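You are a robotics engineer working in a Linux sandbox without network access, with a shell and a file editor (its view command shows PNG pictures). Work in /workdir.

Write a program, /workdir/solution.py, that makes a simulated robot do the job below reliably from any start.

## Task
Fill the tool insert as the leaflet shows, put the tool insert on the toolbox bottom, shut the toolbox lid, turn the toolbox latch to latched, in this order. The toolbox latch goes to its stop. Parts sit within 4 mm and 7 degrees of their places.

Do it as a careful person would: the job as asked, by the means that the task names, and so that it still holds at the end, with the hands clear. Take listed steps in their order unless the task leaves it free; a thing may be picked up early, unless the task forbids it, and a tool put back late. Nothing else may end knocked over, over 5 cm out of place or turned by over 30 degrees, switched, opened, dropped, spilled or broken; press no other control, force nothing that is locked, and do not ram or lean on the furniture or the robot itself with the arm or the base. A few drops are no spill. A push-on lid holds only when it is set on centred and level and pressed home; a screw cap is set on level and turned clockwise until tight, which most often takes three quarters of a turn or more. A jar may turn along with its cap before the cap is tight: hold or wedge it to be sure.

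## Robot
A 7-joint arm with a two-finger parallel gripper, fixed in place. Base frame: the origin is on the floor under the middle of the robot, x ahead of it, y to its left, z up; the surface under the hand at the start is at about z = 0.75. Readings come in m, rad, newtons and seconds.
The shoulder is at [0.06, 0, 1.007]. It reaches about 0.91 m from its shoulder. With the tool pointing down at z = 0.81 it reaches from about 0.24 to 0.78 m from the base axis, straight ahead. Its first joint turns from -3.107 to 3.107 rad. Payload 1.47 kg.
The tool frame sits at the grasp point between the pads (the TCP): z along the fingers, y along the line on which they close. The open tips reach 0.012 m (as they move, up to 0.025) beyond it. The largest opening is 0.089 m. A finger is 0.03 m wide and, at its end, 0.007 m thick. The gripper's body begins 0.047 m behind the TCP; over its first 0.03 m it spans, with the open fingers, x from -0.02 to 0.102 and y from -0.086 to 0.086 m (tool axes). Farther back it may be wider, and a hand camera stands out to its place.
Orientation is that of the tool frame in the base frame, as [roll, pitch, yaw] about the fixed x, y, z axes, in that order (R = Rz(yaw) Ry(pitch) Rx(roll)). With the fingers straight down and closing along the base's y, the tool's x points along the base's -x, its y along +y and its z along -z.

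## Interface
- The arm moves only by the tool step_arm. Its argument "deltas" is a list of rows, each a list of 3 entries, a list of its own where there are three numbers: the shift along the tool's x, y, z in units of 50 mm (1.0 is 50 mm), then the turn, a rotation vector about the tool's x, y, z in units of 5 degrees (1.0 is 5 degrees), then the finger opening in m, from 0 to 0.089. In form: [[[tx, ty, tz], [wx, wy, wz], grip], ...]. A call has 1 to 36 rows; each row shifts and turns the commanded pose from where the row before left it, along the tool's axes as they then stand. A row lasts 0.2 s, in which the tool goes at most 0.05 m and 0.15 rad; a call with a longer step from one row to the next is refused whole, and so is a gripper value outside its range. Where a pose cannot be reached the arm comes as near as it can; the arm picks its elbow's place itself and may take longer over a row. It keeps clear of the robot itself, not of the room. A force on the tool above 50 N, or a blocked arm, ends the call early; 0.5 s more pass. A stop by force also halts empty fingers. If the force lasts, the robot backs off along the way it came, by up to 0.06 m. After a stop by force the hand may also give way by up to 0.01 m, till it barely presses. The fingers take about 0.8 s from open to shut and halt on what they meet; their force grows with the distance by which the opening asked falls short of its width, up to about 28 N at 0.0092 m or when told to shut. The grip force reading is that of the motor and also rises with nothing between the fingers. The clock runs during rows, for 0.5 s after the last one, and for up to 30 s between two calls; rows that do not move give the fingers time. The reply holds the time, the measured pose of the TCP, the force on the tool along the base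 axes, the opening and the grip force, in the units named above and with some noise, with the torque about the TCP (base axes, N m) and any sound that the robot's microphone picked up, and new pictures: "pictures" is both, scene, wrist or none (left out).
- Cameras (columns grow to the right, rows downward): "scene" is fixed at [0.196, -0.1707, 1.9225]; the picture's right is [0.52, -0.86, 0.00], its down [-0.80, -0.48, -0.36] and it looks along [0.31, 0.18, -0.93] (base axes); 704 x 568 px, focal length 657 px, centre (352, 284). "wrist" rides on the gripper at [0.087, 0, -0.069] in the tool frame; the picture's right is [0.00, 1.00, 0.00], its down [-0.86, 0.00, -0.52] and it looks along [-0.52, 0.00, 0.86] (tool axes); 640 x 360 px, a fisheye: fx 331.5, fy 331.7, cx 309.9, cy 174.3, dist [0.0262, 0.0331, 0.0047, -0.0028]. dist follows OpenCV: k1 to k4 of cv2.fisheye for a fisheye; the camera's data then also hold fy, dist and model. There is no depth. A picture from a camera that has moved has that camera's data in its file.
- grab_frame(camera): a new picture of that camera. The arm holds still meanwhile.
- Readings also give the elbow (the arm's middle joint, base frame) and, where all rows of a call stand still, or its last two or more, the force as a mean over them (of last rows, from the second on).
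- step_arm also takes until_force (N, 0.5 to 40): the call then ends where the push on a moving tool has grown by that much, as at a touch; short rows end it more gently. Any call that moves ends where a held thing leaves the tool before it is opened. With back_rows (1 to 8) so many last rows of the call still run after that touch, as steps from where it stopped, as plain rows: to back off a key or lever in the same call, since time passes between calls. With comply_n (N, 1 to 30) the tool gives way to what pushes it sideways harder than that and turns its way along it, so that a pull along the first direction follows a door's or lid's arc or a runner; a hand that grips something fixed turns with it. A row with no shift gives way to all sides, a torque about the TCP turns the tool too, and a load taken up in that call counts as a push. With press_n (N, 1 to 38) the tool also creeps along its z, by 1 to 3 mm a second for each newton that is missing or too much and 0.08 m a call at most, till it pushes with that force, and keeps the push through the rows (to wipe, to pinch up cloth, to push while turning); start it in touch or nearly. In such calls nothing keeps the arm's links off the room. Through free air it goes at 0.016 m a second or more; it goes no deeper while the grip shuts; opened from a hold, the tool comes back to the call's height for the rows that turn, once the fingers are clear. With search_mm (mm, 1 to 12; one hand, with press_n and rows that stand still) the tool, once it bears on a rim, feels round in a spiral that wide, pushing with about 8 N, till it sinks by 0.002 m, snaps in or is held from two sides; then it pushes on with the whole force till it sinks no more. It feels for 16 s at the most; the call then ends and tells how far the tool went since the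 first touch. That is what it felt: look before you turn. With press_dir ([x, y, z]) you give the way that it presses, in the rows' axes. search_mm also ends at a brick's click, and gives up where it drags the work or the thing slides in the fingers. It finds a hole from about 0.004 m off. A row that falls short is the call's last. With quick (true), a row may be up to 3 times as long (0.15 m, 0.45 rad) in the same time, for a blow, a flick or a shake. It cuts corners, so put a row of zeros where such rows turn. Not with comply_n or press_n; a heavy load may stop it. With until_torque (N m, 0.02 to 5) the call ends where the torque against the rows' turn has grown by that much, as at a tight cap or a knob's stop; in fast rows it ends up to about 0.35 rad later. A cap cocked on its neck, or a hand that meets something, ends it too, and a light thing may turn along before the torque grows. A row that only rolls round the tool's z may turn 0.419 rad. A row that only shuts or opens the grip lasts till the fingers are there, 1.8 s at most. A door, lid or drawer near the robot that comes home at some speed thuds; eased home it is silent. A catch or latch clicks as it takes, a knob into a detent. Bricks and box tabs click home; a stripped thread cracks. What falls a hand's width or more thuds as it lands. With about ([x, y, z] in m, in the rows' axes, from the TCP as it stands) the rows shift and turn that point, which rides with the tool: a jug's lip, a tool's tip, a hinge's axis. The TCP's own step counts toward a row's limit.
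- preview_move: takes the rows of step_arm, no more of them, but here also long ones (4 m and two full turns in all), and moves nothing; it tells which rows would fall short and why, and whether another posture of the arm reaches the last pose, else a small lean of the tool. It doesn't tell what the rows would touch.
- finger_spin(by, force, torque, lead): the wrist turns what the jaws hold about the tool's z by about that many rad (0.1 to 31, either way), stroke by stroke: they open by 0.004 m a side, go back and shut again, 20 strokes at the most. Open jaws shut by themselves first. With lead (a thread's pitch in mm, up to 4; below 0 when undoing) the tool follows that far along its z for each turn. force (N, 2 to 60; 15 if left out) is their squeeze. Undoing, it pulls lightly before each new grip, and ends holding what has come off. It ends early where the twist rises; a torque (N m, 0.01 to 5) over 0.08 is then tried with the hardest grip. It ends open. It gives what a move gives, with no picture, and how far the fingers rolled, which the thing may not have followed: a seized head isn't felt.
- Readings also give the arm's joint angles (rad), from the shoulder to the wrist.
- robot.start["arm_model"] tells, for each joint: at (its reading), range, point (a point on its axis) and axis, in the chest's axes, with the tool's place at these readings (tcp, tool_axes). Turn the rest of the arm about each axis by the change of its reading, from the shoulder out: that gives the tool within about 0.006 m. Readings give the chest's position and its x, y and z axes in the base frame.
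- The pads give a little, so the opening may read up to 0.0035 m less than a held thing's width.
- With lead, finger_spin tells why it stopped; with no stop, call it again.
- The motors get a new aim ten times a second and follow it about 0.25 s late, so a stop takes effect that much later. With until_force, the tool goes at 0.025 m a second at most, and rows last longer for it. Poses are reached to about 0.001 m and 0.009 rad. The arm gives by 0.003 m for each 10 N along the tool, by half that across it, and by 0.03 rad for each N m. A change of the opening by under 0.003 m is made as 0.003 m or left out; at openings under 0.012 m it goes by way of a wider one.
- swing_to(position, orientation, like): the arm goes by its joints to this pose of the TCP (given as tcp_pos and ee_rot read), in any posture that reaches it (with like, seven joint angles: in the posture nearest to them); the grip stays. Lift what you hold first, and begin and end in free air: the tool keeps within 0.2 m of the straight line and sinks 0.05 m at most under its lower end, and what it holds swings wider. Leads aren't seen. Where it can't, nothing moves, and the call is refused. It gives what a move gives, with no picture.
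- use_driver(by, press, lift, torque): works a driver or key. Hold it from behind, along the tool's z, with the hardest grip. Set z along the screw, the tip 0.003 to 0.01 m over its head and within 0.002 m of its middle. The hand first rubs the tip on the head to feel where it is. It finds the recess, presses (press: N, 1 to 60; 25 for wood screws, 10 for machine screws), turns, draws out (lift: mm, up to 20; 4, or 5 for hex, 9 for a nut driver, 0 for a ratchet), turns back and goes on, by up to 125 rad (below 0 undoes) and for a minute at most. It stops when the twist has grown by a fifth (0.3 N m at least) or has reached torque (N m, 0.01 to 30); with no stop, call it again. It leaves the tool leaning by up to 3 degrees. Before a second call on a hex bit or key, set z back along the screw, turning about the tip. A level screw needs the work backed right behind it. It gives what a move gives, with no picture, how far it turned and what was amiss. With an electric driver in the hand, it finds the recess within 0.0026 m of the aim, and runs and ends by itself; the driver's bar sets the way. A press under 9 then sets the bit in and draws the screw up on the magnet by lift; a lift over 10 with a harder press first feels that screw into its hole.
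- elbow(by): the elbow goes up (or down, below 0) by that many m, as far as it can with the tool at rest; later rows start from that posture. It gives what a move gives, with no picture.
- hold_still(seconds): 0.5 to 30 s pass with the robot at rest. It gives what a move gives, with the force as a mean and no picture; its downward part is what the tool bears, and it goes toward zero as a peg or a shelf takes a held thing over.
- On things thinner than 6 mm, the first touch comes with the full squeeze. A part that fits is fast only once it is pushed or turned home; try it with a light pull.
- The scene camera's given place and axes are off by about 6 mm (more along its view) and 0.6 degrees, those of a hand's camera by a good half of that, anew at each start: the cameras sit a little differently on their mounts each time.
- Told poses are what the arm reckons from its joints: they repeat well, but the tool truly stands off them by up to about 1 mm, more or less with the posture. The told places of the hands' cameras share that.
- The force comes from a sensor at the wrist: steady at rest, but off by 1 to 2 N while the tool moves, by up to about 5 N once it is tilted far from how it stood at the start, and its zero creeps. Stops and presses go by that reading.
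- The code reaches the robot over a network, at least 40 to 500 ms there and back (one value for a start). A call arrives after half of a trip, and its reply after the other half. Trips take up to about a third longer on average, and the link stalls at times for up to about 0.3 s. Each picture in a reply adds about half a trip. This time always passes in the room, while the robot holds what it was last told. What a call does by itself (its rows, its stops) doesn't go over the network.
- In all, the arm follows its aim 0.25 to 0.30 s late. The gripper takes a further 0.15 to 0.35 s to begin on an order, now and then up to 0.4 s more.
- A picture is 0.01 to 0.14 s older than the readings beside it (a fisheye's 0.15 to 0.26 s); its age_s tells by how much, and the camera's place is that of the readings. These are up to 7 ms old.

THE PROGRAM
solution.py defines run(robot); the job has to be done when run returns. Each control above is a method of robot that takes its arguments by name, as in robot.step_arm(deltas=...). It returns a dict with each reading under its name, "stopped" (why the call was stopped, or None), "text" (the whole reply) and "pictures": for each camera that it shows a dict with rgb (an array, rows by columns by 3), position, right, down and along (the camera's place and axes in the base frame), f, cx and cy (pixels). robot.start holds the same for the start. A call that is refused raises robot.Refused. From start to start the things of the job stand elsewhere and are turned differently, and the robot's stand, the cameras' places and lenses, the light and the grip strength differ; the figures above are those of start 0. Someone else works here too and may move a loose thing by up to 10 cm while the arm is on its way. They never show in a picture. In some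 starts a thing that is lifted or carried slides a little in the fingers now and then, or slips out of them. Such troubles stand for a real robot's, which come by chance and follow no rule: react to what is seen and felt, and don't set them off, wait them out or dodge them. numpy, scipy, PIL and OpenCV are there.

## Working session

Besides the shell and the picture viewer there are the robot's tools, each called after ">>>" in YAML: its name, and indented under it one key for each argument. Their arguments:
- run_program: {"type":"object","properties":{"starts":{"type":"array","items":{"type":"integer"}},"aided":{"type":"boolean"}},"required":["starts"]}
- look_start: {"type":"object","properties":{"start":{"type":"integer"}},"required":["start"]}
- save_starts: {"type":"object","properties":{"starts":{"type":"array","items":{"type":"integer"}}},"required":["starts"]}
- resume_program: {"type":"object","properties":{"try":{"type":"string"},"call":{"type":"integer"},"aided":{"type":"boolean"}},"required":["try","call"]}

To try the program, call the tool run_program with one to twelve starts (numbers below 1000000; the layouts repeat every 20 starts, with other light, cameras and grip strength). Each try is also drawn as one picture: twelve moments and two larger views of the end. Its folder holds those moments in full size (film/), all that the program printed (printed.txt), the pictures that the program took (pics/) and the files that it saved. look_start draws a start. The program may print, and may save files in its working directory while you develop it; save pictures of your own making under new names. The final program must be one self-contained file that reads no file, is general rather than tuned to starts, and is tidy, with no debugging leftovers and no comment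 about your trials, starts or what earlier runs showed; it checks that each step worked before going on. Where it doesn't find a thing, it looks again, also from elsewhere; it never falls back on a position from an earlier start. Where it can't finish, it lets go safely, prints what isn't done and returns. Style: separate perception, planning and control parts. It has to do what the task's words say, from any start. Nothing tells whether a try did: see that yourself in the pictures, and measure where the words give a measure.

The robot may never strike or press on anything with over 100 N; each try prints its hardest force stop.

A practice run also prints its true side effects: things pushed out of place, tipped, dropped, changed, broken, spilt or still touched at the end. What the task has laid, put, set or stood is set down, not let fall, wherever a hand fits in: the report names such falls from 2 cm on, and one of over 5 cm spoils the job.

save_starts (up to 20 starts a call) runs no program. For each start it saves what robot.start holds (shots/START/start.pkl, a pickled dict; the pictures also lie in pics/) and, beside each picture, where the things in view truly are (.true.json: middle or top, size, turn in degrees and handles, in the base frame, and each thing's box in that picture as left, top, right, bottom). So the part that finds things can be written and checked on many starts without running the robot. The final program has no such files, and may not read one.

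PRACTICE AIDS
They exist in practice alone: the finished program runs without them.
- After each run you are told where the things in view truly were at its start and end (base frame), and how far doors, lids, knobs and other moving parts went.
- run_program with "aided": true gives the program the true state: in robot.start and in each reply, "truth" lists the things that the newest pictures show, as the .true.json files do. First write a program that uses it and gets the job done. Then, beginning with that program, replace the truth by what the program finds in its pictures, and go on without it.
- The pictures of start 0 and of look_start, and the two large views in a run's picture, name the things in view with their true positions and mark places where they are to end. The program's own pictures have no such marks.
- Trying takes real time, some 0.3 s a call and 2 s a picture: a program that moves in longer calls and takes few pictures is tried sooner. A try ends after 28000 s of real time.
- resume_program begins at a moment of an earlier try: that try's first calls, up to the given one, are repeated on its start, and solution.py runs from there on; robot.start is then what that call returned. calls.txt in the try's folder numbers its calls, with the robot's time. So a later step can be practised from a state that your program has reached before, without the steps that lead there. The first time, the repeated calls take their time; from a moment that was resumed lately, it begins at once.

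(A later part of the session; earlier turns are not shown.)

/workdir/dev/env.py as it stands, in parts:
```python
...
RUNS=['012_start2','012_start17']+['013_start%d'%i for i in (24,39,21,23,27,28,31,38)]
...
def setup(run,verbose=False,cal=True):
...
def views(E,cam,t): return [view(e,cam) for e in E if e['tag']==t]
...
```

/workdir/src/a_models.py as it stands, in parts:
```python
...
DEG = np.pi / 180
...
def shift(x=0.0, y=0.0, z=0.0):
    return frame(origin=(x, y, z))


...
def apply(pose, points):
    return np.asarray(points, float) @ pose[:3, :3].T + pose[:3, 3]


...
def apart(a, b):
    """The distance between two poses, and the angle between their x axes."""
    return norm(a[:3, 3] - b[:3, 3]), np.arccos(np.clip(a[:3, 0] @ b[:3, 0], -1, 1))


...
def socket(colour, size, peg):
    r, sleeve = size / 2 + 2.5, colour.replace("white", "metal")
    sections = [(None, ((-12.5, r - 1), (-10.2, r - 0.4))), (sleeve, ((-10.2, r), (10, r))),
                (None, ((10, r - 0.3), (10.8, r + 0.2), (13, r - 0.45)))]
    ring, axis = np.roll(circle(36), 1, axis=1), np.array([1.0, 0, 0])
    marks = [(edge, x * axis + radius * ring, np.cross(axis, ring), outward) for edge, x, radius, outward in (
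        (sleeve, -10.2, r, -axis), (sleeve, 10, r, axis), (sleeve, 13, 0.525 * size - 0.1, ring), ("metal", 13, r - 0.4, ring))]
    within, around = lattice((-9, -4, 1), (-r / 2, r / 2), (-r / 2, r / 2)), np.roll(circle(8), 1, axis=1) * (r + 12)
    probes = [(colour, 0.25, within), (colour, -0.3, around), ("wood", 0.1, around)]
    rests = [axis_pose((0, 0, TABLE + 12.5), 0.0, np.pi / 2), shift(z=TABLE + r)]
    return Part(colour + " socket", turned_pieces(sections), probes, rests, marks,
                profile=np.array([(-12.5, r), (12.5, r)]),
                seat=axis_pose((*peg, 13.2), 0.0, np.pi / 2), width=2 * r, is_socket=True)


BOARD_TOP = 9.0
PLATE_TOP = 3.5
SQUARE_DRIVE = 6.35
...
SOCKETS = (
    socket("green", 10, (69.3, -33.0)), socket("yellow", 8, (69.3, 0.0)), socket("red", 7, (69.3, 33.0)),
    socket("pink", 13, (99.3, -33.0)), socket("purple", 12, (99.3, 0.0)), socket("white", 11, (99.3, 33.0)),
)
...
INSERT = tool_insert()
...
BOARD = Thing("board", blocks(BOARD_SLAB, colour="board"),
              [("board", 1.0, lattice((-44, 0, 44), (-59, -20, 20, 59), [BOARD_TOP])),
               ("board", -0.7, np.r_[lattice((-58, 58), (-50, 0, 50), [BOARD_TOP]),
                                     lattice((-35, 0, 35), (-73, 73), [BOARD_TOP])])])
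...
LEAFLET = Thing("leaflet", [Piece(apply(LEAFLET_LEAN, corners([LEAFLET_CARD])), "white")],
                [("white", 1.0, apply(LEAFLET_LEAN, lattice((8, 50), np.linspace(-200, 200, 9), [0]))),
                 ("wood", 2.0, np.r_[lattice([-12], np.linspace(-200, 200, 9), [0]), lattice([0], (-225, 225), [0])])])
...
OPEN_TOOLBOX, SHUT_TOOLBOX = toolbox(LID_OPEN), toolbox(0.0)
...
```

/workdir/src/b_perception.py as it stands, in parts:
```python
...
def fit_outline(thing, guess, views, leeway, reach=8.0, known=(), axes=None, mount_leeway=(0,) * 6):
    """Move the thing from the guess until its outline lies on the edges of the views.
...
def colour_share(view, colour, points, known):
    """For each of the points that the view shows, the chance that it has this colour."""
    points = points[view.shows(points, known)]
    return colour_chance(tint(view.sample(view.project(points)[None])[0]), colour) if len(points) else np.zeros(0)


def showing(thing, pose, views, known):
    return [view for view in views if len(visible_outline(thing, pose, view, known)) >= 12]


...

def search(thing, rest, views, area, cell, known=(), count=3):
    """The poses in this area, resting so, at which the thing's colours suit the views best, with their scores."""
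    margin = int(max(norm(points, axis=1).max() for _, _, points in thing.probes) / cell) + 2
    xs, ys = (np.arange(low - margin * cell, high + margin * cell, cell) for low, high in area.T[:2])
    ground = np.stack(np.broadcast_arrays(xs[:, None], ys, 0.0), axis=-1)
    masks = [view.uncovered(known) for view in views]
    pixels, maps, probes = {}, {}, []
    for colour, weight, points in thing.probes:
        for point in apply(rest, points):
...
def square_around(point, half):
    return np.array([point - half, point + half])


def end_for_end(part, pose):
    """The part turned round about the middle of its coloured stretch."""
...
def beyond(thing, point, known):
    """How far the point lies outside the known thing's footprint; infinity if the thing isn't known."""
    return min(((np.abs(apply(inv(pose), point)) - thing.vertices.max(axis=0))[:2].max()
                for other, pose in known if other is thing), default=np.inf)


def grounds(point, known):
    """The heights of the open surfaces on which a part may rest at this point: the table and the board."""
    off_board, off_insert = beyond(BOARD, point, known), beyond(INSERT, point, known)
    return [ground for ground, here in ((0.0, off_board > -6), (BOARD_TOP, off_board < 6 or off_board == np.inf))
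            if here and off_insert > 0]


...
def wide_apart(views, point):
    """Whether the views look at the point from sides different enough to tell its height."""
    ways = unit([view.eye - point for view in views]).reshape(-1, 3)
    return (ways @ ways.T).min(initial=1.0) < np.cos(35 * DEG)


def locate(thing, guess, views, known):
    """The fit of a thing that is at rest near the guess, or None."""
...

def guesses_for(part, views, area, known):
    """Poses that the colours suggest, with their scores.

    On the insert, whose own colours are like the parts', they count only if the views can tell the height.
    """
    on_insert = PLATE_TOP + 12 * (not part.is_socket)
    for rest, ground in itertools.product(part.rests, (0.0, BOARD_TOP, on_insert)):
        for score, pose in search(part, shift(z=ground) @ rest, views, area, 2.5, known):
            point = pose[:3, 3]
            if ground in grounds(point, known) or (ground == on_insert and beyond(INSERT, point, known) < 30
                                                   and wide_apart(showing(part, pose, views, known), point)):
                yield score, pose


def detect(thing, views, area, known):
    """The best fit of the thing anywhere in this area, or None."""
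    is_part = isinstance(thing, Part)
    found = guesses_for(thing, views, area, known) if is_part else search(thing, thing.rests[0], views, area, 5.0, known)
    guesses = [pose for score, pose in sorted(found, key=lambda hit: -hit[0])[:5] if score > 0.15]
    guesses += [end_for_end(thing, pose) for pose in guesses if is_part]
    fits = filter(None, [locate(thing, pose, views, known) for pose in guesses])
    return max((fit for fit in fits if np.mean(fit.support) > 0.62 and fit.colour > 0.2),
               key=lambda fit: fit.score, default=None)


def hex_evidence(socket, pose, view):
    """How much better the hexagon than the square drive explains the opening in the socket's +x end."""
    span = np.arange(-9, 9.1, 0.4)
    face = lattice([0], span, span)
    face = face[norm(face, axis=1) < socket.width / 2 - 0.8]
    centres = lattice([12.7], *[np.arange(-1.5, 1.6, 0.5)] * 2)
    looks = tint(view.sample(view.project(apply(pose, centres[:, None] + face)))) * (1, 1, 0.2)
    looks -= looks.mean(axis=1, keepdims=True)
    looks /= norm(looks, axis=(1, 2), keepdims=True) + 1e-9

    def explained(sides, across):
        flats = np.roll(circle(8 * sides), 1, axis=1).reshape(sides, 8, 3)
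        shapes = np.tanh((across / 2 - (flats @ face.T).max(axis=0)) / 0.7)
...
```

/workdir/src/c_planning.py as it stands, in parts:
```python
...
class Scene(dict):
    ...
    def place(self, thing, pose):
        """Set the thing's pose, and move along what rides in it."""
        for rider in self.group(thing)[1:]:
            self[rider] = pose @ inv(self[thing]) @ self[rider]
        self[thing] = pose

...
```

```bash
cd /workdir; cat src/d_control.py src/e_job.py | head -c 29500
```

```text
# ======================================================================================
# Control
# ======================================================================================

class Arm:
    """Moves the hand and keeps the latest readings."""
    MAX_ROWS = 36

    def __init__(self, robot):
        self.robot = robot
        self.heard = ""
        self._read(robot.start)
        self.aim = self.pose
        self.opening = min(self.gap, 89.0)

    def _read(self, reply):
        rotation = Rotation.from_euler("xyz", reply["ee_rot"]).as_matrix()
        self.pose = frame(rotation, 1000 * np.array(reply["tcp_pos"]))
        self.joints = np.array(reply["joint angles"])
        self.gap = 1000 * reply["finger_gap"]
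        self.stopped = reply["stopped"]
        self.heard += str(reply.get("heard", ""))
        return reply

    def _row(self, step=np.eye(4)):
        return [(step[:3, 3] / 50).tolist(), (turn_vector(step) / (5 * DEG)).tolist(), self.opening / 1000]

    def _rows(self, poses):
        return [self._row(inv(a) @ b) for a, b in zip(poses, poses[1:])]

    def _send(self, rows, pictures="none", **options):
        return self._read(self.robot.step_arm(deltas=rows, pictures=pictures, **options))

    def can_follow(self, poses):
        """Whether the robot expects to get through these poses from where it is."""
        return "every row is in reach" in self.robot.preview_move(deltas=self._rows([self.aim, *poses]))["text"]

    def move(self, *poses, step=20.0, turn_step=5 * DEG, **options):
        """Go straight through the poses, at most `step` a row. Tells whether the hand got there."""
        points = [self.aim]
        for pose in poses:
            start = points[-1]
            way, twist = pose[:3, 3] - start[:3, 3], turn_vector(inv(start) @ pose)
            count = max(1, int(np.ceil(max(norm(way) / step, norm(twist) / turn_step) - 1e-6)))
            points += [shift(*way * i / count) @ start @ turn(*twist * i / count) for i in range(1, count + 1)]
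        for first in range(0, len(points) - 1, self.MAX_ROWS):
            stretch = points[first:first + self.MAX_ROWS + 1]
            self._send(self._rows(stretch), **options)
            off = inv(stretch[-1]) @ self.pose
            if self.stopped or norm(off[:3, 3]) > 6 or norm(turn_vector(off)) > 4 * DEG:
                self.aim = self.pose
                return False
            self.aim = stretch[-1]
        return True

    def lag(self, point):
        """By how much this point of the hand is short of its aim, along the table."""
        return (apply(self.aim, point) - apply(self.pose, point)) * (1, 1, 0)

    def feel_for_hole(self, radius, force):
        """Press straight down and feel round until what the hand holds sinks."""
        self._send([self._row()] * 5, press_n=force, search_mm=radius, press_dir=(-self.aim[2, :3]).tolist())
        self.aim = self.pose

    def swing(self, pose, joints):
        """Go by the joints to this pose in this posture. Tells whether the hand got there."""
        try:
            self._read(self.robot.swing_to(position=(pose[:3, 3] / 1000).tolist(),
                                           orientation=Rotation.from_matrix(pose[:3, :3]).as_euler("xyz").tolist(),
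                                           like=joints.tolist()))
        except self.robot.Refused:
            return False
        arrived = not self.stopped and norm((self.pose - pose)[:3, 3]) < 8
        self.aim = pose if arrived else self.pose
        return arrived

    def fingers(self, opening):
        self.opening = float(opening)
        self._send([self._row()] * 4)

    def look(self):
        """A picture of the wrist camera with the hand at rest."""
        return self._send([self._row()] * 3, pictures="wrist")["pictures"]["wrist"]


# ======================================================================================
# The job
# ======================================================================================

class Setback(Exception):
    """A step didn't work."""


class NoWay(Setback):
    """The arm has no way to a pose."""


class Worker:
    """The robot's skills: it travels, finds things, and takes and puts them."""
    SIDES = np.array([0, 25, -25, 50, -50, 80, -80, 120, -120, 180]) * DEG

    def __init__(self, robot):
        self.arm, self.camera, self.scene = Arm(robot), Camera(), Scene()
        self.kinematics = Kinematics(robot.start)
        self.planner = Planner(self.kinematics, self.scene)
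        self.errand = None      # the errand of the thing in the hand
        self.held = None        # that thing's pose in the hand

    @property
    def carried(self):
        return self.errand and self.errand.thing

    def on_table(self, bearing, radius):
        return (self.kinematics.shoulder + apply(turn(z=bearing), (radius, 0, 0))) * (1, 1, 0) + TABLE * UP

    # ---- Travelling

    def feel_load(self):
        """Note where the thing in the hand now is, or that it has slipped out."""
        thing = self.carried
        if thing:
            pose = self.arm.pose @ self.held
            self.scene.place(thing, pose)
            if self.arm.gap < 0.45 * thing.width:
                self.errand = None
                self.scene.place(thing, shift(*pose[:2, 3]) @ turn(z=heading_of(pose)) @ thing.rests[0])
                raise Setback(f"the {thing.name} slipped out of the fingers")

    def move(self, *poses, **options):
        arrived = self.arm.move(*poses, **options)
        self.feel_load()
        if not arrived:
            raise Setback("the hand was stopped on its way")

    def lower(self, *poses, step=3.0):
        self.move(*poses, step=step, turn_step=1.5 * DEG, until_force=5)

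    def swing(self, hand, joints, halvings=2):
        start = self.arm.joints
        arrived = self.arm.swing(hand, joints)
        self.feel_load()
        if not arrived:
            if self.arm.stopped:
                raise Setback("the arm was stopped on its way")
            if not halvings:
                raise NoWay("the arm couldn't swing over")
            middle = (start + joints) / 2
            self.swing(self.kinematics.forward(middle)[0], middle, halvings - 1)
            self.swing(hand, joints, halvings - 1)

    def travel(self, hand, joints):
        if joints is None:
            raise NoWay("the place is out of reach")
        route = self.planner.route(self.arm.joints, joints, self.arm.gap, self.carried)
        if self.carried is INSERT:
            self.move(*self.planner.level_carry(self.arm.joints, route, self.held)[:-1], hand, step=14, turn_step=4 * DEG)
            return
        for stop in route:
            self.swing(hand if stop is joints else self.kinematics.forward(stop)[0], stop)

    def back_off(self):
        """Come free after a setback: open what holds nothing, and go up."""
        if not self.carried:
            self.arm.fingers(max(self.arm.opening, min(self.arm.gap + 8, 89)))
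        lift = TABLE + 90 - lowest_point(self.arm.aim, self.arm.gap)
        if lift > 0:
            self.arm.move(shift(z=lift) @ self.arm.aim, step=5.0, until_force=10)

    # ---- Finding things

    def look(self):
        view = View(self.arm.look(), self.camera, self.arm.pose, self.arm.gap)
        self.feel_load()
        return view

    def look_at(self, target, distance, heading, pitches):
        """A view of the target from about this side, or None if there is no safe one."""
        found = self.planner.viewpoint(target, distance, heading + self.SIDES, pitches, self.arm.gap, self.carried)
        try:
            self.travel(*found or (None, None))
        except NoWay:
            return None
        return self.look()

    def close_view(self, thing, side):
        """A view from one of two sides that together tell the thing's pose well."""
        pose = self.scene[thing]
        target, heading = pose[:3, 3], heading_of(pose)
        if thing is OPEN_TOOLBOX:
            return self.look_at(apply(pose, (45, 0, 115)), 290, heading, (31, 20, 45) if side > 0 else (65, 55, 45))
        if thing is SHUT_TOOLBOX:
            return self.look_at(apply(pose, (-40, 0, 100)), 280, heading, (45, 55, 31) if side > 0 else (75, 65, 55))
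        if thing.is_socket and not stands(pose):
            return self.look_at(target, 160, heading + (side < 0) * np.pi, (-10, 0, 10))
        if thing.is_socket or thing is BOARD:
            return self.look_at(target, 170 if thing.is_socket else 210, self.kinematics.bearing(target) + side * 70 * DEG,
                                (5, 15, 25))
        return self.look_at(target, 230 if thing is INSERT else 190, heading + side * 90 * DEG, (5, 15, 31))

    def close_views(self, thing):
        return list(filter(None, [self.close_view(thing, side) for side in (1, -1)]))

    def sight(self, thing, views, target, span=130):
        """Find the thing in the views: where it was last seen, else up to `span` from the target."""
        fit = locate(thing, self.scene[thing], views, self.scene.known(thing)) if thing in self.scene else None
        if views and (fit is None or np.mean(fit.support) < 0.72):
            found = detect(thing, views, square_around(target, span), self.scene.known(*self.scene.group(thing)))
            fit = max(filter(None, (fit, found)), key=lambda fit: fit.score, default=None)
        if fit:
            self.scene.place(thing, fit.pose)
        return fit is not None

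    def sight_neighbours(self, thing, views):
        target = self.scene[thing][:3, 3]
        for part in PARTS:
            if part not in (thing, self.carried, *self.scene.seated):
                if norm(self.scene[part][:3, 3] - target) < 120 if part in self.scene else part.is_socket == thing.is_socket:
                    self.sight(part, views, target)

    def measure(self, thing):
        """Fit the thing in two close views, and anew if they were badly aimed. Returns the views, or None."""
        for _ in range(3):
            expected, views = self.scene[thing], self.close_views(thing)
            if not self.sight(thing, views, expected[:3, 3]):
                return None
            distance, angle = apart(expected, self.scene[thing])
            if distance < 25 and np.sin(angle) < 0.4:
                break
        self.sight_neighbours(thing, views)
        return views

    def find(self, thing):
        """Measure the thing where it was last seen; failing that, look for it round there and all over the table."""
        views = thing in self.scene and self.measure(thing)
        last = self.scene[thing if thing in self.scene else INSERT][:3, 3]
        targets = [self.on_table(bearing * DEG, radius) for bearing in range(-100, 76, 25) for radius in (420, 660)]
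        distance = 300 if isinstance(thing, Part) else 450
        for target in [last, *sorted(targets, key=lambda target: norm(target - last))]:
            if not views:
                view = self.look_at(target, distance, self.kinematics.bearing(target), (31, 45, 20))
                views = view and self.sight(thing, [view], target, 0.8 * distance) and self.measure(thing)
        if not views:
            raise Setback(f"the {thing.name} can't be found")
        return views

    def keep_up_with(self, thing, view):
        """Correct the thing's pose by a view on the way to it."""
        pose = self.scene[thing]
        fit = track(thing, pose, [view], (3, 3, 0, 0, 0, 0.05 * (not stands(pose))), 6, self.scene.known(thing))
        if fit is None:
            raise Setback(f"the {thing.name} isn't where it was")
        self.scene.place(thing, fit.pose)

    # ---- Taking and putting

    def take(self, errand, grasp):
        thing = errand.thing
        self.scene.seated.discard(thing)
        self.arm.fingers(thing.width + OPEN_TO_TAKE)
        way = self.planner.way_to_grasp(errand, grasp)
        self.travel(way[0], self.planner.posture(way, self.scene.obstacles(thing)))
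        for stage, step in ((1, 4.0), (2, 1.5)):
            self.keep_up_with(thing, self.look())
            self.lower(self.planner.way_to_grasp(errand, grasp)[stage], step=step)
        self.arm.fingers(0)
        if not thing.width - 5.5 < self.arm.gap < thing.width + 2:
            raise Setback(f"the fingers didn't get hold of the {thing.name}")
        self.errand, self.held = errand, inv(self.arm.pose) @ self.scene[thing]
        if thing is not INSERT:
            self.held = pinched(self.held)
        self.check_hold(self.look(), resting=True)
        self.move(*self.planner.way_down(errand, self.arm.aim)[-2::-1], step=6.0)

    def check_hold(self, view, resting=False):
        """See how the thing now lies in the fingers."""
        thing = self.carried
        pads = self.arm.pose @ shift(z=finger_tip(thing.width) - 5)
        leeway = (1.5, 0.4, 0.3, 0.01, 0.01, 0.02) if resting else (2, 0.4, 2, 0.01, 0.05, 0.02)
        fit = track(thing, self.scene[thing], [view], leeway, 6, self.scene.known(thing), pads)
        if fit:
            self.held = inv(self.arm.pose) @ fit.pose
            self.feel_load()

    def put(self):
        errand, thing = self.errand, self.carried
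        found = self.planner.place_for(errand, self.held) or self.planner.place_for(errand, self.held, opened=-1.0)
        if found is None:
            raise Setback(f"the {thing.name} can't be put in its place as it is held")
        way = self.planner.way_to_place(errand, found[1], self.held)
        self.travel(way[0], self.planner.posture(way, self.scene.obstacles(thing)))
        for stage in (0, 1):
            if stage:
                self.lower(way[1], step=4.0)
            view = self.look()
            self.check_hold(view)
            if errand.carrier:
                self.keep_up_with(errand.carrier, view)
            way = self.planner.way_to_place(errand, found[1], self.held)
        self.lower(*way[1:-1], shift(z=13) @ way[-1], step=1.5)
        self.set_down(way[-1])
        self.let_go()
        self.move(*way[-2::-1], step=6.0)

    def set_down(self, hand):
        """Go the last stretch by touch. A socket that lands on its peg feels round for it."""
        thing = self.carried
        aim = shift(*0.7 * self.arm.lag(self.held[:3, 3])) @ hand
        self.arm.move(shift(z=12.5) @ aim, shift(z=-3) @ aim, step=0.6, until_force=3.5)
        if self.arm.pose[2, 3] > hand[2, 3] + 4 and thing.is_socket and self.errand.carrier:
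            self.arm.feel_for_hole(3, 8)
        self.feel_load()
        if self.arm.pose[2, 3] > hand[2, 3] + 4:
            raise Setback(f"the {thing.name} didn't go down into its place")

    def let_go(self):
        self.arm.fingers(self.carried.width + OPEN_TO_LEAVE)
        self.errand = None

    def deliver(self):
        """Put the thing in the hand in its place; after a setback, measure the place anew."""
        for tries_left in (2, 1, 0):
            try:
                return self.put()
            except Setback as setback:
                if not (self.carried and tries_left):
                    raise
                print("Setback:", setback)
                self.back_off()
                if self.errand.carrier:
                    self.find(self.errand.carrier)

    def put_aside(self, taken_from):
        """Put the thing in the hand on a free spot, the insert back; failing that, down where it is."""
        thing = self.carried
        self.back_off()
        self.errand = (Errand(INSERT, [], [(0.0, taken_from)], None, STRAIGHT_DOWN) if thing is INSERT
                       else self.planner.table_errand(thing, [], thing.rests))
        try:
            self.deliver()
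        finally:
            if self.carried:
                self.arm.move(shift(z=TABLE - lowest_point(self.arm.aim, self.arm.gap)) @ self.arm.aim,
                              step=2.0, until_force=3.5)
                self.feel_load()
                self.let_go()

    def do_errand(self, errands):
        """Do the first of the errands for which there is a grasp. It ends with the hand empty."""
        thing = errands[0].thing
        for errand in errands:
            grasp, taken_from = self.planner.grasp_for(errand), self.scene[thing]
            if grasp is not None:
                try:
                    self.take(errand, grasp)
                    return self.deliver()
                finally:
                    if self.carried:
                        self.put_aside(taken_from)
        raise Setback(f"the {thing.name} can't be got at")

    # ---- Moving what is hinged to the toolbox; the ways are given in its frame

    def begin_at(self, toolbox, way):
        """Go to the beginning of the way in a posture that allows all of it."""
        poses = [self.scene[toolbox] @ hand for hand in way]
        for joints in self.planner.easy_postures(poses, self.scene.obstacles(toolbox)):
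            self.travel(poses[0], joints)
            if self.arm.can_follow(poses[::len(poses) // 35 + 1][1:] + poses[-1:]):
                self.keep_up_with(toolbox, self.look())
                return
        raise Setback("the arm has no posture for this move")

    def along(self, toolbox, way, **options):
        self.move(*(self.scene[toolbox] @ hand for hand in way), **options)

    def lead(self, toolbox, way, squeezed):
        """Pinch what is at the way's start, lead it along and draw back. Tells whether anything was there."""
        try:
            self.along(toolbox, way[:1], step=3.0, until_force=5)
            self.arm.fingers(squeezed)
            caught = self.arm.gap > squeezed + 1
            if caught:
                self.along(toolbox, way[1:])
            return caught
        finally:
            self.arm.fingers(OPEN_AT_TOOLBOX)
            self.arm.move(drawn_back(self.arm.aim), step=8.0)


class Job(Worker):
    """The task's steps, each with its check."""

    def attempt(self, step, *things, tries):
        """Repeat a step until it tells that it is done."""
        trouble = "its check failed"
        for _ in range(tries):
            try:
                if step(*things):
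                    return
            except Setback as setback:
                trouble = setback
                print("Setback:", setback)
                self.back_off()
        raise Setback(trouble)

    def survey(self):
        """Look over the table from high up until the insert and the toolbox are found. Returns the views."""
        shots = []
        for bearings in ((30, -5, -40, -70), (-105, 65), (100, -140)):
            for bearing in np.array(bearings) * DEG:
                self.travel(*self.planner.viewpoint(self.on_table(bearing, 560), 470, [bearing], [31], self.arm.gap)
                            or (None, None))
                shots.append((self.arm.look(), self.camera, self.arm.pose, self.arm.gap))
            self.camera.balance([shot[0] for shot in shots[:3]])
            views, area = [View(*shot) for shot in shots], square_around(self.kinematics.shoulder, 900)
            self.scene.clear()
            for thing, cell in ((OPEN_TOOLBOX, 8), (LEAFLET, 8), (INSERT, 4), (BOARD, 4)):
                score, pose = search(thing, thing.rests[0], views, area, cell, self.scene.known())[0]
                if score > 0.5:
                    self.scene[thing] = pose
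            if INSERT in self.scene and OPEN_TOOLBOX in self.scene:
                return views
        raise Setback("the tool insert and the open toolbox can't both be found")

    def calibrate(self):
        """Learn how the camera sits on the hand, from views of the insert from above and from four sides."""
        target = self.scene[INSERT][:3, 3]
        view = self.look_at(target, 300, self.kinematics.bearing(target), (31, 20))
        if view is None or not self.sight(INSERT, [view], target, 150):
            raise Setback("the tool insert can't be found")
        pose = self.scene[INSERT]
        views = [self.look_at(apply(pose, (60, 0, 0)), 190, heading_of(pose) + side * DEG, (15, 0, 25))
                 for side in (-90, 0, 90, 180)]
        fit = fit_outline(INSERT, pose, [view, *filter(None, views)], (20, 20, 0.5, 0, 0, 0.3), 14,
                          mount_leeway=(4, 4, 4, 0.01, 0.01, 0.01))
        if min(fit.support) < 0.65 or fit.strain > 2.5:
            self.camera.mount = np.eye(4)
            raise Setback("the views of the tool insert don't agree")
        self.scene[INSERT] = shift(z=pose[2, 3] - fit.pose[2, 3]) @ fit.pose

    def take_stock(self):
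        """Note where the things are, and where the table is free."""
        overview = self.survey()
        self.calibrate()
        for part in SCREWDRIVERS:
            self.sight(part, overview, self.on_table(-40 * DEG, 520), 480)
        if BOARD in self.scene:
            target, views = self.scene[BOARD][:3, 3], self.close_views(BOARD)
            for thing in (BOARD, *SOCKETS):
                self.sight(thing, views, target)
        spots = [self.on_table(bearing * DEG, radius) for bearing in range(-75, 61, 5) for radius in (420, 480, 540)]
        self.scene.free_spots = bare_table(overview, spots)
        return True

    def note_seat(self, part):
        """Tell whether the part was last seen in its seat, and note it."""
        distance, angle = apart(self.scene[part], self.scene[INSERT] @ part.seat)
        if distance < 3.2 and angle < 5 * DEG:
            self.scene.seated.add(part)
        return part in self.scene.seated

    def check_seat(self, part, views):
        """Tell whether the views show the part in its seat, and note it."""
        self.scene.seated.discard(part)
        fit = track(part, self.scene[INSERT] @ part.seat, views, (3, 3, 1.5, 0, 0.03, 0.03), 6, self.scene.known(part))
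        if fit:
            self.scene[part] = fit.pose
        return fit is not None and self.note_seat(part)

    def seat(self, part):
        """Bring the part into its seat, or one step nearer to it. Tells whether it is seated."""
        views = self.find(part)
        if part.is_socket:
            self.scene[part] = hex_first(part, self.scene[part], views)
        if beyond(INSERT, self.scene[part][:3, 3], self.scene.known()) < 0:
            self.keep_up_with(INSERT, views[-1])
            if self.note_seat(part):
                return True
        self.do_errand(self.planner.errands_for(part))
        if apart(self.scene[part], self.scene[INSERT] @ part.seat)[0] > 15:
            return False
        view = self.look()
        self.keep_up_with(INSERT, view)
        return self.check_seat(part, [view])

    def fill_insert(self):
        for part in PARTS:
            if part not in self.scene.seated:
                self.attempt(self.seat, part, tries=8)
        views = self.find(INSERT)
        return all([self.check_seat(part, views) for part in PARTS])

    def stow_insert(self):
        self.find(OPEN_TOOLBOX)
        self.find(INSERT)
        self.do_errand([stow_errand()])
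        view = self.look()
        self.keep_up_with(OPEN_TOOLBOX, view)
        self.keep_up_with(INSERT, view)
        offset = apply(inv(self.scene[OPEN_TOOLBOX]), self.scene[INSERT][:3, 3])
        return norm(offset[:2]) < 8 and offset[2] < BOX_FLOOR + 7

    def shut_lid(self):
        self.find(OPEN_TOOLBOX)
        arc = lid_arc()
        self.arm.fingers(OPEN_AT_TOOLBOX)
        self.begin_at(OPEN_TOOLBOX, [drawn_back(arc[0]), *arc, drawn_back(arc[-1])])
        if not self.lead(OPEN_TOOLBOX, arc, 31):
            raise Setback("the fingers didn't get hold of the lid's tab")
        self.scene[SHUT_TOOLBOX] = self.scene.pop(OPEN_TOOLBOX)
        for thing in self.scene.group(INSERT):
            del self.scene[thing]
        self.scene.seated.clear()
        return True

    def turn_latch(self):
        self.find(SHUT_TOOLBOX)
        lift, push, twist = latch_lift(), latch_push(), latch_twist()
        to_push = [shift(-25, 0, 0) @ drawn_back(lift[-1]), push[0]]
        to_twist = [shift(-30, 0, -10) @ push[-1], drawn_back(twist[0])]
        self.arm.fingers(OPEN_AT_TOOLBOX)
        self.begin_at(SHUT_TOOLBOX, [drawn_back(lift[0]), *lift, *to_push, *push, *to_twist, *twist, drawn_back(twist[-1])])
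        self.lead(SHUT_TOOLBOX, lift, 33)
        self.along(SHUT_TOOLBOX, to_push, step=10.0)
        self.arm.fingers(0)
        self.along(SHUT_TOOLBOX, push[1:2], step=6.0)
        self.along(SHUT_TOOLBOX, push[2:], step=2.0)
        self.along(SHUT_TOOLBOX, to_twist, step=8.0)
        self.arm.fingers(OPEN_AT_TOOLBOX)
        self.look()
        self.arm.heard = ""
        self.lead(SHUT_TOOLBOX, twist, 30)
        clicked = "click" in self.arm.heard
        self.find(SHUT_TOOLBOX)
        return clicked

    def run(self):
        steps = {"finding the things": self.take_stock, "filling the tool insert": self.fill_insert,
                 "putting the insert into the toolbox": self.stow_insert,
                 "shutting the lid": self.shut_lid, "latching the toolbox": self.turn_latch}
        for index, step in enumerate(steps.values()):
            try:
                self.attempt(step, tries=3)
            except Setback as setback:
                print(f"Not done: {', '.join(list(steps)[index:])} ({setback}).")
                return
        print("Done.")


def run(robot):
    Job(robot).run()
```

```bash
cd /workdir; cat src/d_control.py src/e_job.py | tail -c +29500; echo ------; cat dev/u10.py; echo -----; cat dev/u11.py; echo ----; cat dev/env.py dev/env2.py; echo ----; cat dev/hooks.py; cat dev/build.sh
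```

```text
------
exec(open('/workdir/dev/env2.py').read())
for run in RUNS:
    E,cam,T=setup(run); S=views(E,cam,'survey'); B=views(E,cam,'board')[2:]; K=[]
    sh=np.array([60,0,1007.]); out=[]
    for thing,cell in ((OPEN_TOOLBOX,8),(LEAFLET,8),(INSERT,4),(BOARD,4)):
        sc,p=search(thing,thing.rests[0],S,square_around(sh,900),cell,K)[0]; K.append((thing,T[INSERT] if thing is INSERT else p))
    f=locate(BOARD,K[-1][1],B,K[:-1]); out.append('B%s'%(f and np.round(f.support,2)))
    if f: K[-1]=(BOARD,f.pose)
    for p in PARTS:
        f=detect(p,B,square_around(K[3][1][:3,3],130),K) if p.is_socket else detect(p,S,square_around(np.array([458,-334,750]),480),K)
        out.append('%s:%s'%(p.name[:2] if p.is_socket else p.name[5],'NONE' if f is None else '%d/%.1f/%d%s'%(100*np.mean(f.support),norm(f.pose[:3,3]-T[p][:3,3]),apart(f.pose,T[p])[1]/DEG,'')))
        if f: K.append((p,f.pose))
    spots=[sh*(1,1,0)+(r*np.cos(b*DEG),r*np.sin(b*DEG),750) for b in range(-75,61,5) for r in (420,480,540)]
    print(run[4:],*out,'free',len(bare_table(S,spots)))
-----
exec(open('/workdir/dev/env2.py').read())
ims=[]
for run,p in (('013_start24',4),('013_start39',1),('013_start21',0),('013_start31',5),('013_start28',4)):
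    p=SOCKETS[p]
    E,cam,T=setup(run); S=views(E,cam,'survey'); B=views(E,cam,'board')[2:]
    bo=search(BOARD,BOARD.rests[0],S,square_around(np.array([60,0,0]),900),4,[(INSERT,T[INSERT])])[0][1]; bo=locate(BOARD,bo,B,[]).pose
    K=[(INSERT,T[INSERT]),(BOARD,bo)]+[(s,T[s]) for s in SOCKETS[:SOCKETS.index(p)]]
    G=sorted(guesses_for(p,B,square_around(bo[:3,3],130),K),key=lambda h:-h[0])[:5]
    print(run,p.name,T[p][:3,3])
    for sc,g in G+[(0,T[p])]:
        f=locate(p,g,B,K); print('  %.2f'%sc,g[:3,3],round(rise_of(g)/DEG),f and (np.round(f.support,2),round(float(f.colour),2),round(f.strain,1),f.pose[:3,3]))
    ims+=[overlay(v,[(p,T[p])],K,scale=1,full=True) for v in B]
save('a',grid(ims,3))
----
import sys,time
sys.path.insert(0,'/workdir/dev')
from data import *
exec(''.join(open('/workdir/src/'+f).read() for f in ('a_models.py','b_perception.py','c_planning.py')))
exec(open('/workdir/dev/truthlib.py').read())
np.set_printoptions(precision=2,suppress=True,linewidth=170)
RUNS=['012_start2','012_start17']+['013_start%d'%i for i in (24,39,21,23,27,28,31,38)]
def hand_of(e): return frame(Rotation.from_euler('xyz',e['r']['ee_rot']).as_matrix(),1000*np.array(e['r']['tcp_pos']))
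def view(e,cam): 
    v=View(pic(e),cam,hand_of(e),1000*e['r']['finger_gap']); v.e=e; return v
def setup(run,verbose=False,cal=True):
    L=load_log(run); E=[e for e in L if 'file' in e]; cam=Camera(); cam.balance([pic(e) for e in E if e['tag']=='survey'][:3])
    T=true_poses([e for e in E if e['tag']=='cal'][0]['truth'])
    if not cal: return E,cam,T
    V=[view(e,cam) for e in E if e['tag']=='cal']
    f=fit_outline(INSERT,T[INSERT],V,(20,20,0.5,0,0,0.3),14,mount_leeway=(4,4,4,.01,.01,.01))
    if verbose: print(run,cam.gains,np.array(f.support),f.samples,apply(inv(T[INSERT]),f.pose[:3,3]),round(wrap(heading_of(f.pose)-heading_of(T[INSERT]))/DEG,2),'mount',cam.mount[:3,3],turn_vector(cam.mount)/DEG)
    T[INSERT]=f.pose
    return E,cam,T
def views(E,cam,t): return [view(e,cam) for e in E if e['tag']==t]
def err(P,Q): return np.r_[apply(inv(Q),P[:3,3]),wrap(heading_of(P)-heading_of(Q))/DEG]
def show(v,g=0.7): return (255*np.clip(v.image/1.1,0,1)**g).astype(np.uint8)
def ortho(v,F,xr,yr,res):
    xs=np.arange(xr[0],xr[1],res); ys=np.arange(yr[1],yr[0],-res)
    P=apply(F,np.stack(np.broadcast_arrays(xs[None],ys[:,None],0),-1))
    return v.sample(v.project(P))
def to8(im,g=0.7): return (255*np.clip(im/1.1,0,1)**g).astype(np.uint8)
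def ruled(im,xr,yr,res,step=10):
    im=im.copy()
    for x in np.arange(np.ceil(xr[0]/step),xr[1]/step):
        u=int(round((x*step-xr[0])/res)); im[::6,min(u,im.shape[1]-1)]=(255,0,0); cv2.putText(im,'%d'%round(x*step),(u+2,12),0,0.4,(0,0,0),3);cv2.putText(im,'%d'%round(x*step),(u+2,12),0,0.4,(255,255,0),1)
    for y in np.arange(np.ceil(yr[0]/step),yr[1]/step):
        u=int(round((yr[1]-y*step)/res)); im[min(u,im.shape[0]-1),::6]=(255,0,0); cv2.putText(im,'%d'%round(y*step),(2,u-2),0,0.4,(0,0,0),3);cv2.putText(im,'%d'%round(y*step),(2,u-2),0,0.4,(255,255,0),1)
    return im
def overlay(v,items,known=(),scale=3,pad=14,reach=2.0,full=False):
    im=cv2.resize(show(v),None,fx=scale,fy=scale,interpolation=cv2.INTER_CUBIC); U=[]
    for model,pose in items:
        o=visible_outline(model,pose,v,[k for k in known if k[0] is not model])
        if len(o)==0: continue
        n,off,ok=find_edges(v,o,reach); u=v.project(o[:,0]); U.append(u)
        for a,f,k in zip(u,off,ok): cv2.circle(im,tuple(int(round(x)) for x in (a+0.5)*scale-0.5),1,(0,255,0) if k and abs(f)<1.2 else (255,0,0),-1)
    if full or not U: return im
    u=np.vstack(U); lo=(np.maximum(u.min(0)-pad,0)*scale).astype(int); hi=((u.max(0)+pad)*scale).astype(int)
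    return im[lo[1]:hi[1],lo[0]:hi[0]]
exec(open('/workdir/dev/env.py').read())
THINGS={t.name:t for t in (*PARTS,INSERT,BOARD,LEAFLET,OPEN_TOOLBOX)}
def thing_of(n,shut=False): return SHUT_TOOLBOX if shut else THINGS[n]
def fits_of(run):
    L=load_log(run)
    for e in L:
        for f in e.get('fits',[]):
            f['e']=e; f['L']=L; f['run']=run; yield f
def unpack(f):
    cam=Camera(); cam.mount=f['mount'].copy(); cam.gains=f['gains']
    return thing_of(f['thing'],f['shut']),[view(f['L'][i],cam) for i in f['views']],[(thing_of(n,s),p) for n,s,p in f['known']]
----

# ---- dev hooks
np.set_printoptions(precision=1,suppress=True,linewidth=200)
JOB=[None]; QUIET=[0]
def _d(a,b,axes=None):
    axes=level_frame(a) if axes is None else axes
    return np.r_[(b[:3,3]-a[:3,3])@axes[:3,:3], turn_vector(b@inv(a))@axes[:3,:3]/DEG]
def _pk(known): return [(t.name,t is SHUT_TOOLBOX,p) for t,p in known]
_track=track
def track(thing,guess,views,leeway,reach=8.0,known=(),axes=None):
    import sys
    if QUIET[0]: return _track(thing,guess,views,leeway,reach,known,axes)
    who=sys._getframe(1).f_code.co_name
    keep=[]; global fit_outline; _f=fit_outline
    def spy(*a,**k):
        keep.append(_f(*a,**k)); return keep[-1]
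    fit_outline=spy
    try: f=_track(thing,guess,views,leeway,reach,known,axes)
    finally: fit_outline=_f
    g=keep[0] if keep else None
    if views: LOG[-1].setdefault('fits',[]).append(dict(who=who,thing=thing.name,shut=thing is SHUT_TOOLBOX,guess=guess,pose=g and g.pose,support=g and g.support,strain=g and g.strain,colour=g and g.colour,ok=f is not None,leeway=leeway,axes=axes,views=[v.index for v in views],mount=views[0].camera.mount.copy(),gains=views[0].camera.gains,known=_pk(known)))
    dbg('  fit',who[:7],thing.name[:10],'ok' if f else 'FAIL',*(() if g is None else (np.round(100*np.array(g.support)).astype(int),'c%.2f'%g.colour,'s%.1f'%g.strain,_d(guess,g.pose,axes))))
    return f
_detect=detect
def detect(thing,views,area,known):
    t=time.time(); QUIET[0]+=1
    try: f=_detect(thing,views,area,known)
    finally: QUIET[0]-=1
    LOG[-1].setdefault('detects',[]).append(dict(thing=thing.name,shut=thing is SHUT_TOOLBOX,pose=f and f.pose,area=area,views=[v.index for v in views],mount=views[0].camera.mount.copy(),gains=views[0].camera.gains,known=_pk(known)))
    dbg('  detect',thing.name[:10],*(['NONE'] if f is None else (np.round(100*np.array(f.support)).astype(int),'c%.2f'%f.colour,'s%.1f'%f.strain,f.pose[:3,3],'%d/%d'%(heading_of(f.pose)/DEG,rise_of(f.pose)/DEG))),'%.1fs'%(time.time()-t)); return f
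_hex=hex_evidence
def hex_evidence(socket,pose,view):
    e=_hex(socket,pose,view); dbg('  hex',socket.name[:6],'%d/%d'%(heading_of(pose)/DEG,rise_of(pose)/DEG),'%.2f'%e); return e
_View=View
class View(_View):
    def __init__(s,picture,*a):
        _View.__init__(s,picture,*a); s.index=picture.get('index')
def _wrap(cls,name):
    f=getattr(cls,name)
    def g(self,*a,**k):
        JOB[0]=self; tag(name+' '+' '.join(getattr(x,'name','') or getattr(getattr(x,'thing',None),'name','') for x in a))
        if name in('seat','fill_insert','stow_insert','shut_lid','turn_latch'):
            LOG[-1]['state']=dict(step=name,mount=self.camera.mount.copy(),gains=self.camera.gains,known=_pk(self.scene.known()),seated=[t.name for t in self.scene.seated],spots=self.scene.free_spots,opening=self.arm.opening)
        dbg('==',TAG[0],'@%d'%(len(LOG)-1), self.carried.name if self.carried else '')
        try: return f(self,*a,**k)
        except Setback as e:
            if not hasattr(e,'said'): e.said=1; dbg('!! SETBACK',e,'@%d'%(len(LOG)-1))
            raise
    setattr(cls,name,g)
for _n in ('find','take','put','back_off','put_aside','lead'): _wrap(Worker,_n)
for _n in ('survey','calibrate','take_stock','seat','fill_insert','stow_insert','shut_lid','turn_latch'): _wrap(Job,_n)
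#!/bin/bash
# build.sh [extra.py] : dev build with recorder
cd /workdir; cat src/a_models.py src/b_perception.py src/c_planning.py src/d_control.py src/e_job.py dev/hooks.py "$@" dev/rec.py > solution.py; python -c "import solution"
```

```bash
cd /workdir; cat > dev/u12.py <<'EOF'
exec(open('/workdir/dev/env2.py').read())
cols=[s.probes[0][0] for s in SOCKETS]; print(cols)
R={c:[] for c in cols}
for run in RUNS:
    E,cam,T=setup(run); B=views(E,cam,'board')
    if run==RUNS[0]: print(len(B),sorted(set(e['tag'] for e in E)))
    for V in (B[:2],B[2:]):
      for p in SOCKETS:
        K=[(s,T[s]) for s in SOCKETS if s is not p]
        f=locate(p,T[p],V,K)
        if f is None: print(run,p.name,'none'); continue
        ch=[np.concatenate([colour_share(v,c,apply(f.pose,p.probes[0][2]),K) for v in V]).mean() for c in cols]
        R[p.probes[0][0]].append(ch)
for c in cols:
    A=np.array(R[c]); i=cols.index(c); o=np.delete(A,i,1)
    print(c,'own min/mean %.2f %.2f'%(A[:,i].min(),A[:,i].mean()),'rival max',A.max(0),'margin min %.2f'%(A[:,i]-o.max(1)).min())
EOF
time python dev/u12.py
```

```text
['green', 'yellow', 'red', 'pink', 'purple', 'white']
4 ['', 'big cross-head screwdriver', 'board', 'box', 'cal', 'lying', 'mains tester', 'slim cross-head screwdriver', 'slim flat screwdriver', 'survey']
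012_start2 purple socket none
013_start39 white socket none
013_start39 white socket none
013_start38 pink socket none
green own min/mean 0.22 0.42 rival max [0.64 0.03 0.   0.   0.   0.52] margin min -0.29
yellow own min/mean 0.04 0.50 rival max [0.   0.73 0.   0.   0.   0.46] margin min -0.43
red own min/mean 0.19 0.42 rival max [0.   0.   0.64 0.22 0.16 0.6 ] margin min -0.40
pink own min/mean 0.34 0.51 rival max [0.   0.   0.24 0.82 0.19 0.3 ] margin min 0.09
purple own min/mean 0.46 0.58 rival max [0.   0.   0.04 0.16 0.87 0.41] margin min 0.06
white own min/mean 0.21 0.61 rival max [0.   0.   0.   0.   0.   0.83] margin min 0.21
real	0m11.789s
user	0m11.280s
sys	0m0.202s
```

```bash
cd /workdir; python - <<'EOF'
import re
p='src/a_models.py'; s=open(p).read()
s=s.replace('''        (sleeve, -10.2, r, -axis), (sleeve, 10, r, axis), (sleeve, 13, 0.525 * size - 0.1, ring), ("metal", 13, r - 0.4, ring))]
''','''        (sleeve, -10.2, r, -axis), (sleeve, -12.5, 0.56 * SQUARE_DRIVE, ring), ("metal", -12.5, r - 1, ring),
        (sleeve, 10, r, axis), (sleeve, 13, 0.525 * size - 0.1, ring), ("metal", 13, r - 0.4, ring))]
''')
open(p,'w').write(s)
p='src/b_perception.py'; s=open(p).read()
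old=s[s.index("def track("):s.index("def search(")]
new='''def colour_match(thing, pose, views, known):
    """How much of the thing shows its colours; for a socket, less what shows the colour of another one."""
    def share(probes):
        chances = np.concatenate([colour_share(view, colour, apply(pose, points), known)
                                  for view in views for colour, points in probes])
        return chances.mean() if len(chances) else 0.0

    own = [(colour, points) for colour, weight, points in thing.probes if weight > 0 and colour != "wood"]
    rivals = [other.probes[0][0] for other in SOCKETS[:-1] if thing.is_socket and other is not thing]
    weight = 3.0 if thing is SOCKETS[-1] else 1.0
    return share(own) - weight * max((share([(colour, own[0][1])]) for colour in rivals), default=0.0)


def track(thing, guess, views, leeway, reach=8.0, known=(), axes=None):
    """The thing's fit near the guess, or None if the views don't show it there."""
    views = showing(thing, guess, views, known)
    if not views:
        return None
    fit = fit_outline(thing, guess, views, leeway, reach, known, axes)
    fit.colour = colour_match(thing, fit.pose, views, known)
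    return fit if min(fit.support) >= 0.5 and fit.strain < 2.5 else None


'''
s=s.replace(old,new)
old=s[s.index("def guesses_for("):s.index("def hex_evidence(")]
new='''def guesses_for(part, views, area, known):
    """The poses that the colours suggest most for each way and place to rest.

    On the insert, whose own colours are like the parts', they count only if the views can tell the height.
    """
    on_insert = PLATE_TOP + 12 * (not part.is_socket)

    def may_rest(pose, ground):
        if ground == on_insert:
            return (beyond(INSERT, pose[:3, 3], known) < 30
                    and wide_apart(showing(part, pose, views, known), pose[:3, 3]))
        return ground in grounds(pose[:3, 3], known)

    for rest, ground in itertools.product(part.rests, (0.0, BOARD_TOP, on_insert)):
        found = search(part, shift(z=ground) @ rest, views, area, 2.0 if part.is_socket else 2.5, known, 8)
        for pose in [pose for score, pose in found if score > 0.15 and may_rest(pose, ground)][:3]:
            yield from (pose, end_for_end(part, pose))


def clashes(thing, pose, known):
    """Whether another known part is in this very place."""
    return any(isinstance(other, Part) and norm((pose - there)[:2, 3]) < 0.4 * (thing.width + other.width)
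               for other, there in known)


def detect(thing, views, area, known):
    """The best fit of the thing anywhere in this area, or None."""
    if isinstance(thing, Part):
        guesses = guesses_for(thing, views, area, known)
    else:
        guesses = [pose for score, pose in search(thing, thing.rests[0], views, area, 5.0, known) if score > 0.15]
    fits = filter(None, [locate(thing, pose, views, known) for pose in guesses])
    return max((fit for fit in fits if np.mean(fit.support) > 0.62 and fit.colour > 0.15),
               key=lambda fit: fit.score, default=None)


'''
s=s.replace(old,new)
open(p,'w').write(s)
EOF
cat > dev/u13.py <<'EOF'
exec(open('/workdir/dev/env2.py').read())
import pickle,os
sel=RUNS[int(sys.argv[1])::2]
for run in sel:
    E,cam,T=setup(run); S=views(E,cam,'survey'); K=[]
    sh=np.array([60,0,1007.])
    for thing,cell in ((OPEN_TOOLBOX,8),(LEAFLET,8),(INSERT,4),(BOARD,4)):
        sc,p=search(thing,thing.rests[0],S,square_around(sh,900),cell,K)[0]; K.append((thing,T[INSERT] if thing is INSERT else p))
    K0=K
    for B in (views(E,cam,'board')[2:],):
        K=list(K0); out=[]; t=time.time()
        f=locate(BOARD,K[-1][1],B,K[:-1])
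        if f: K[-1]=(BOARD,f.pose)
        for p in SOCKETS:
            f=detect(p,B,square_around(K[3][1][:3,3],130),K)
            out.append('%s:%s'%(p.name[:2],'NONE' if f is None else '%d/c%d/%.1f/%d%s'%(100*np.mean(f.support),100*f.colour,norm(f.pose[:3,3]-T[p][:3,3]),apart(f.pose,T[p])[1]/DEG,'')))
            if f: K.append((p,f.pose))
        print(run[4:],*out,'%.0fs'%(time.time()-t),flush=True)
EOF
(OMP_NUM_THREADS=1 python dev/u13.py 0 & OMP_NUM_THREADS=1 python dev/u13.py 1; wait)
```

```text
start17 gr:88/c45/1.3/0 ye:85/c58/1.7/0 re:86/c44/1.4/0 pi:NONE pu:84/c44/1.6/0 wh:75/c63/1.0/0 10s
start2 gr:82/c56/0.7/0 ye:85/c65/1.2/0 re:83/c46/0.8/0 pi:79/c21/0.9/0 pu:NONE wh:NONE 11s
start39 gr:87/c50/1.2/0 ye:NONE re:84/c48/1.3/0 pi:NONE pu:86/c65/1.8/0 wh:67/c73/63.8/0 9s
start24 gr:80/c57/2.5/0 ye:89/c76/1.0/0 re:89/c51/1.4/0 pi:86/c38/2.1/0 pu:88/c49/1.5/0 wh:91/c75/2.1/0 12s
start23 gr:84/c40/1.2/0 ye:81/c68/1.3/0 re:86/c64/1.4/0 pi:92/c16/1.0/0 pu:90/c49/1.2/0 wh:76/c54/0.9/0 11s
start21 gr:77/c46/1.8/0 ye:80/c67/1.8/0 re:79/c51/1.4/0 pi:NONE pu:75/c53/1.2/0 wh:69/c62/1.0/0 12s
start28 gr:85/c53/0.8/0 ye:90/c59/1.1/0 re:86/c57/1.4/0 pi:83/c21/1.1/0 pu:86/c55/1.0/0 wh:80/c80/1.3/0 9s
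start27 gr:85/c46/0.9/0 ye:86/c58/1.2/0 re:90/c47/1.1/0 pi:83/c38/1.0/0 pu:87/c59/1.6/0 wh:72/c60/0.5/0 11s
start38 gr:79/c52/0.7/0 ye:85/c57/1.9/0 re:82/c44/0.8/0 pi:79/c24/29.3/0 pu:88/c49/1.4/0 wh:74/c72/1.1/0 9s
start31 gr:78/c38/1.4/0 ye:83/c63/0.9/0 re:79/c45/1.3/0 pi:81/c45/1.4/0 pu:67/c43/1.2/180 wh:69/c41/5.7/180 10s
```

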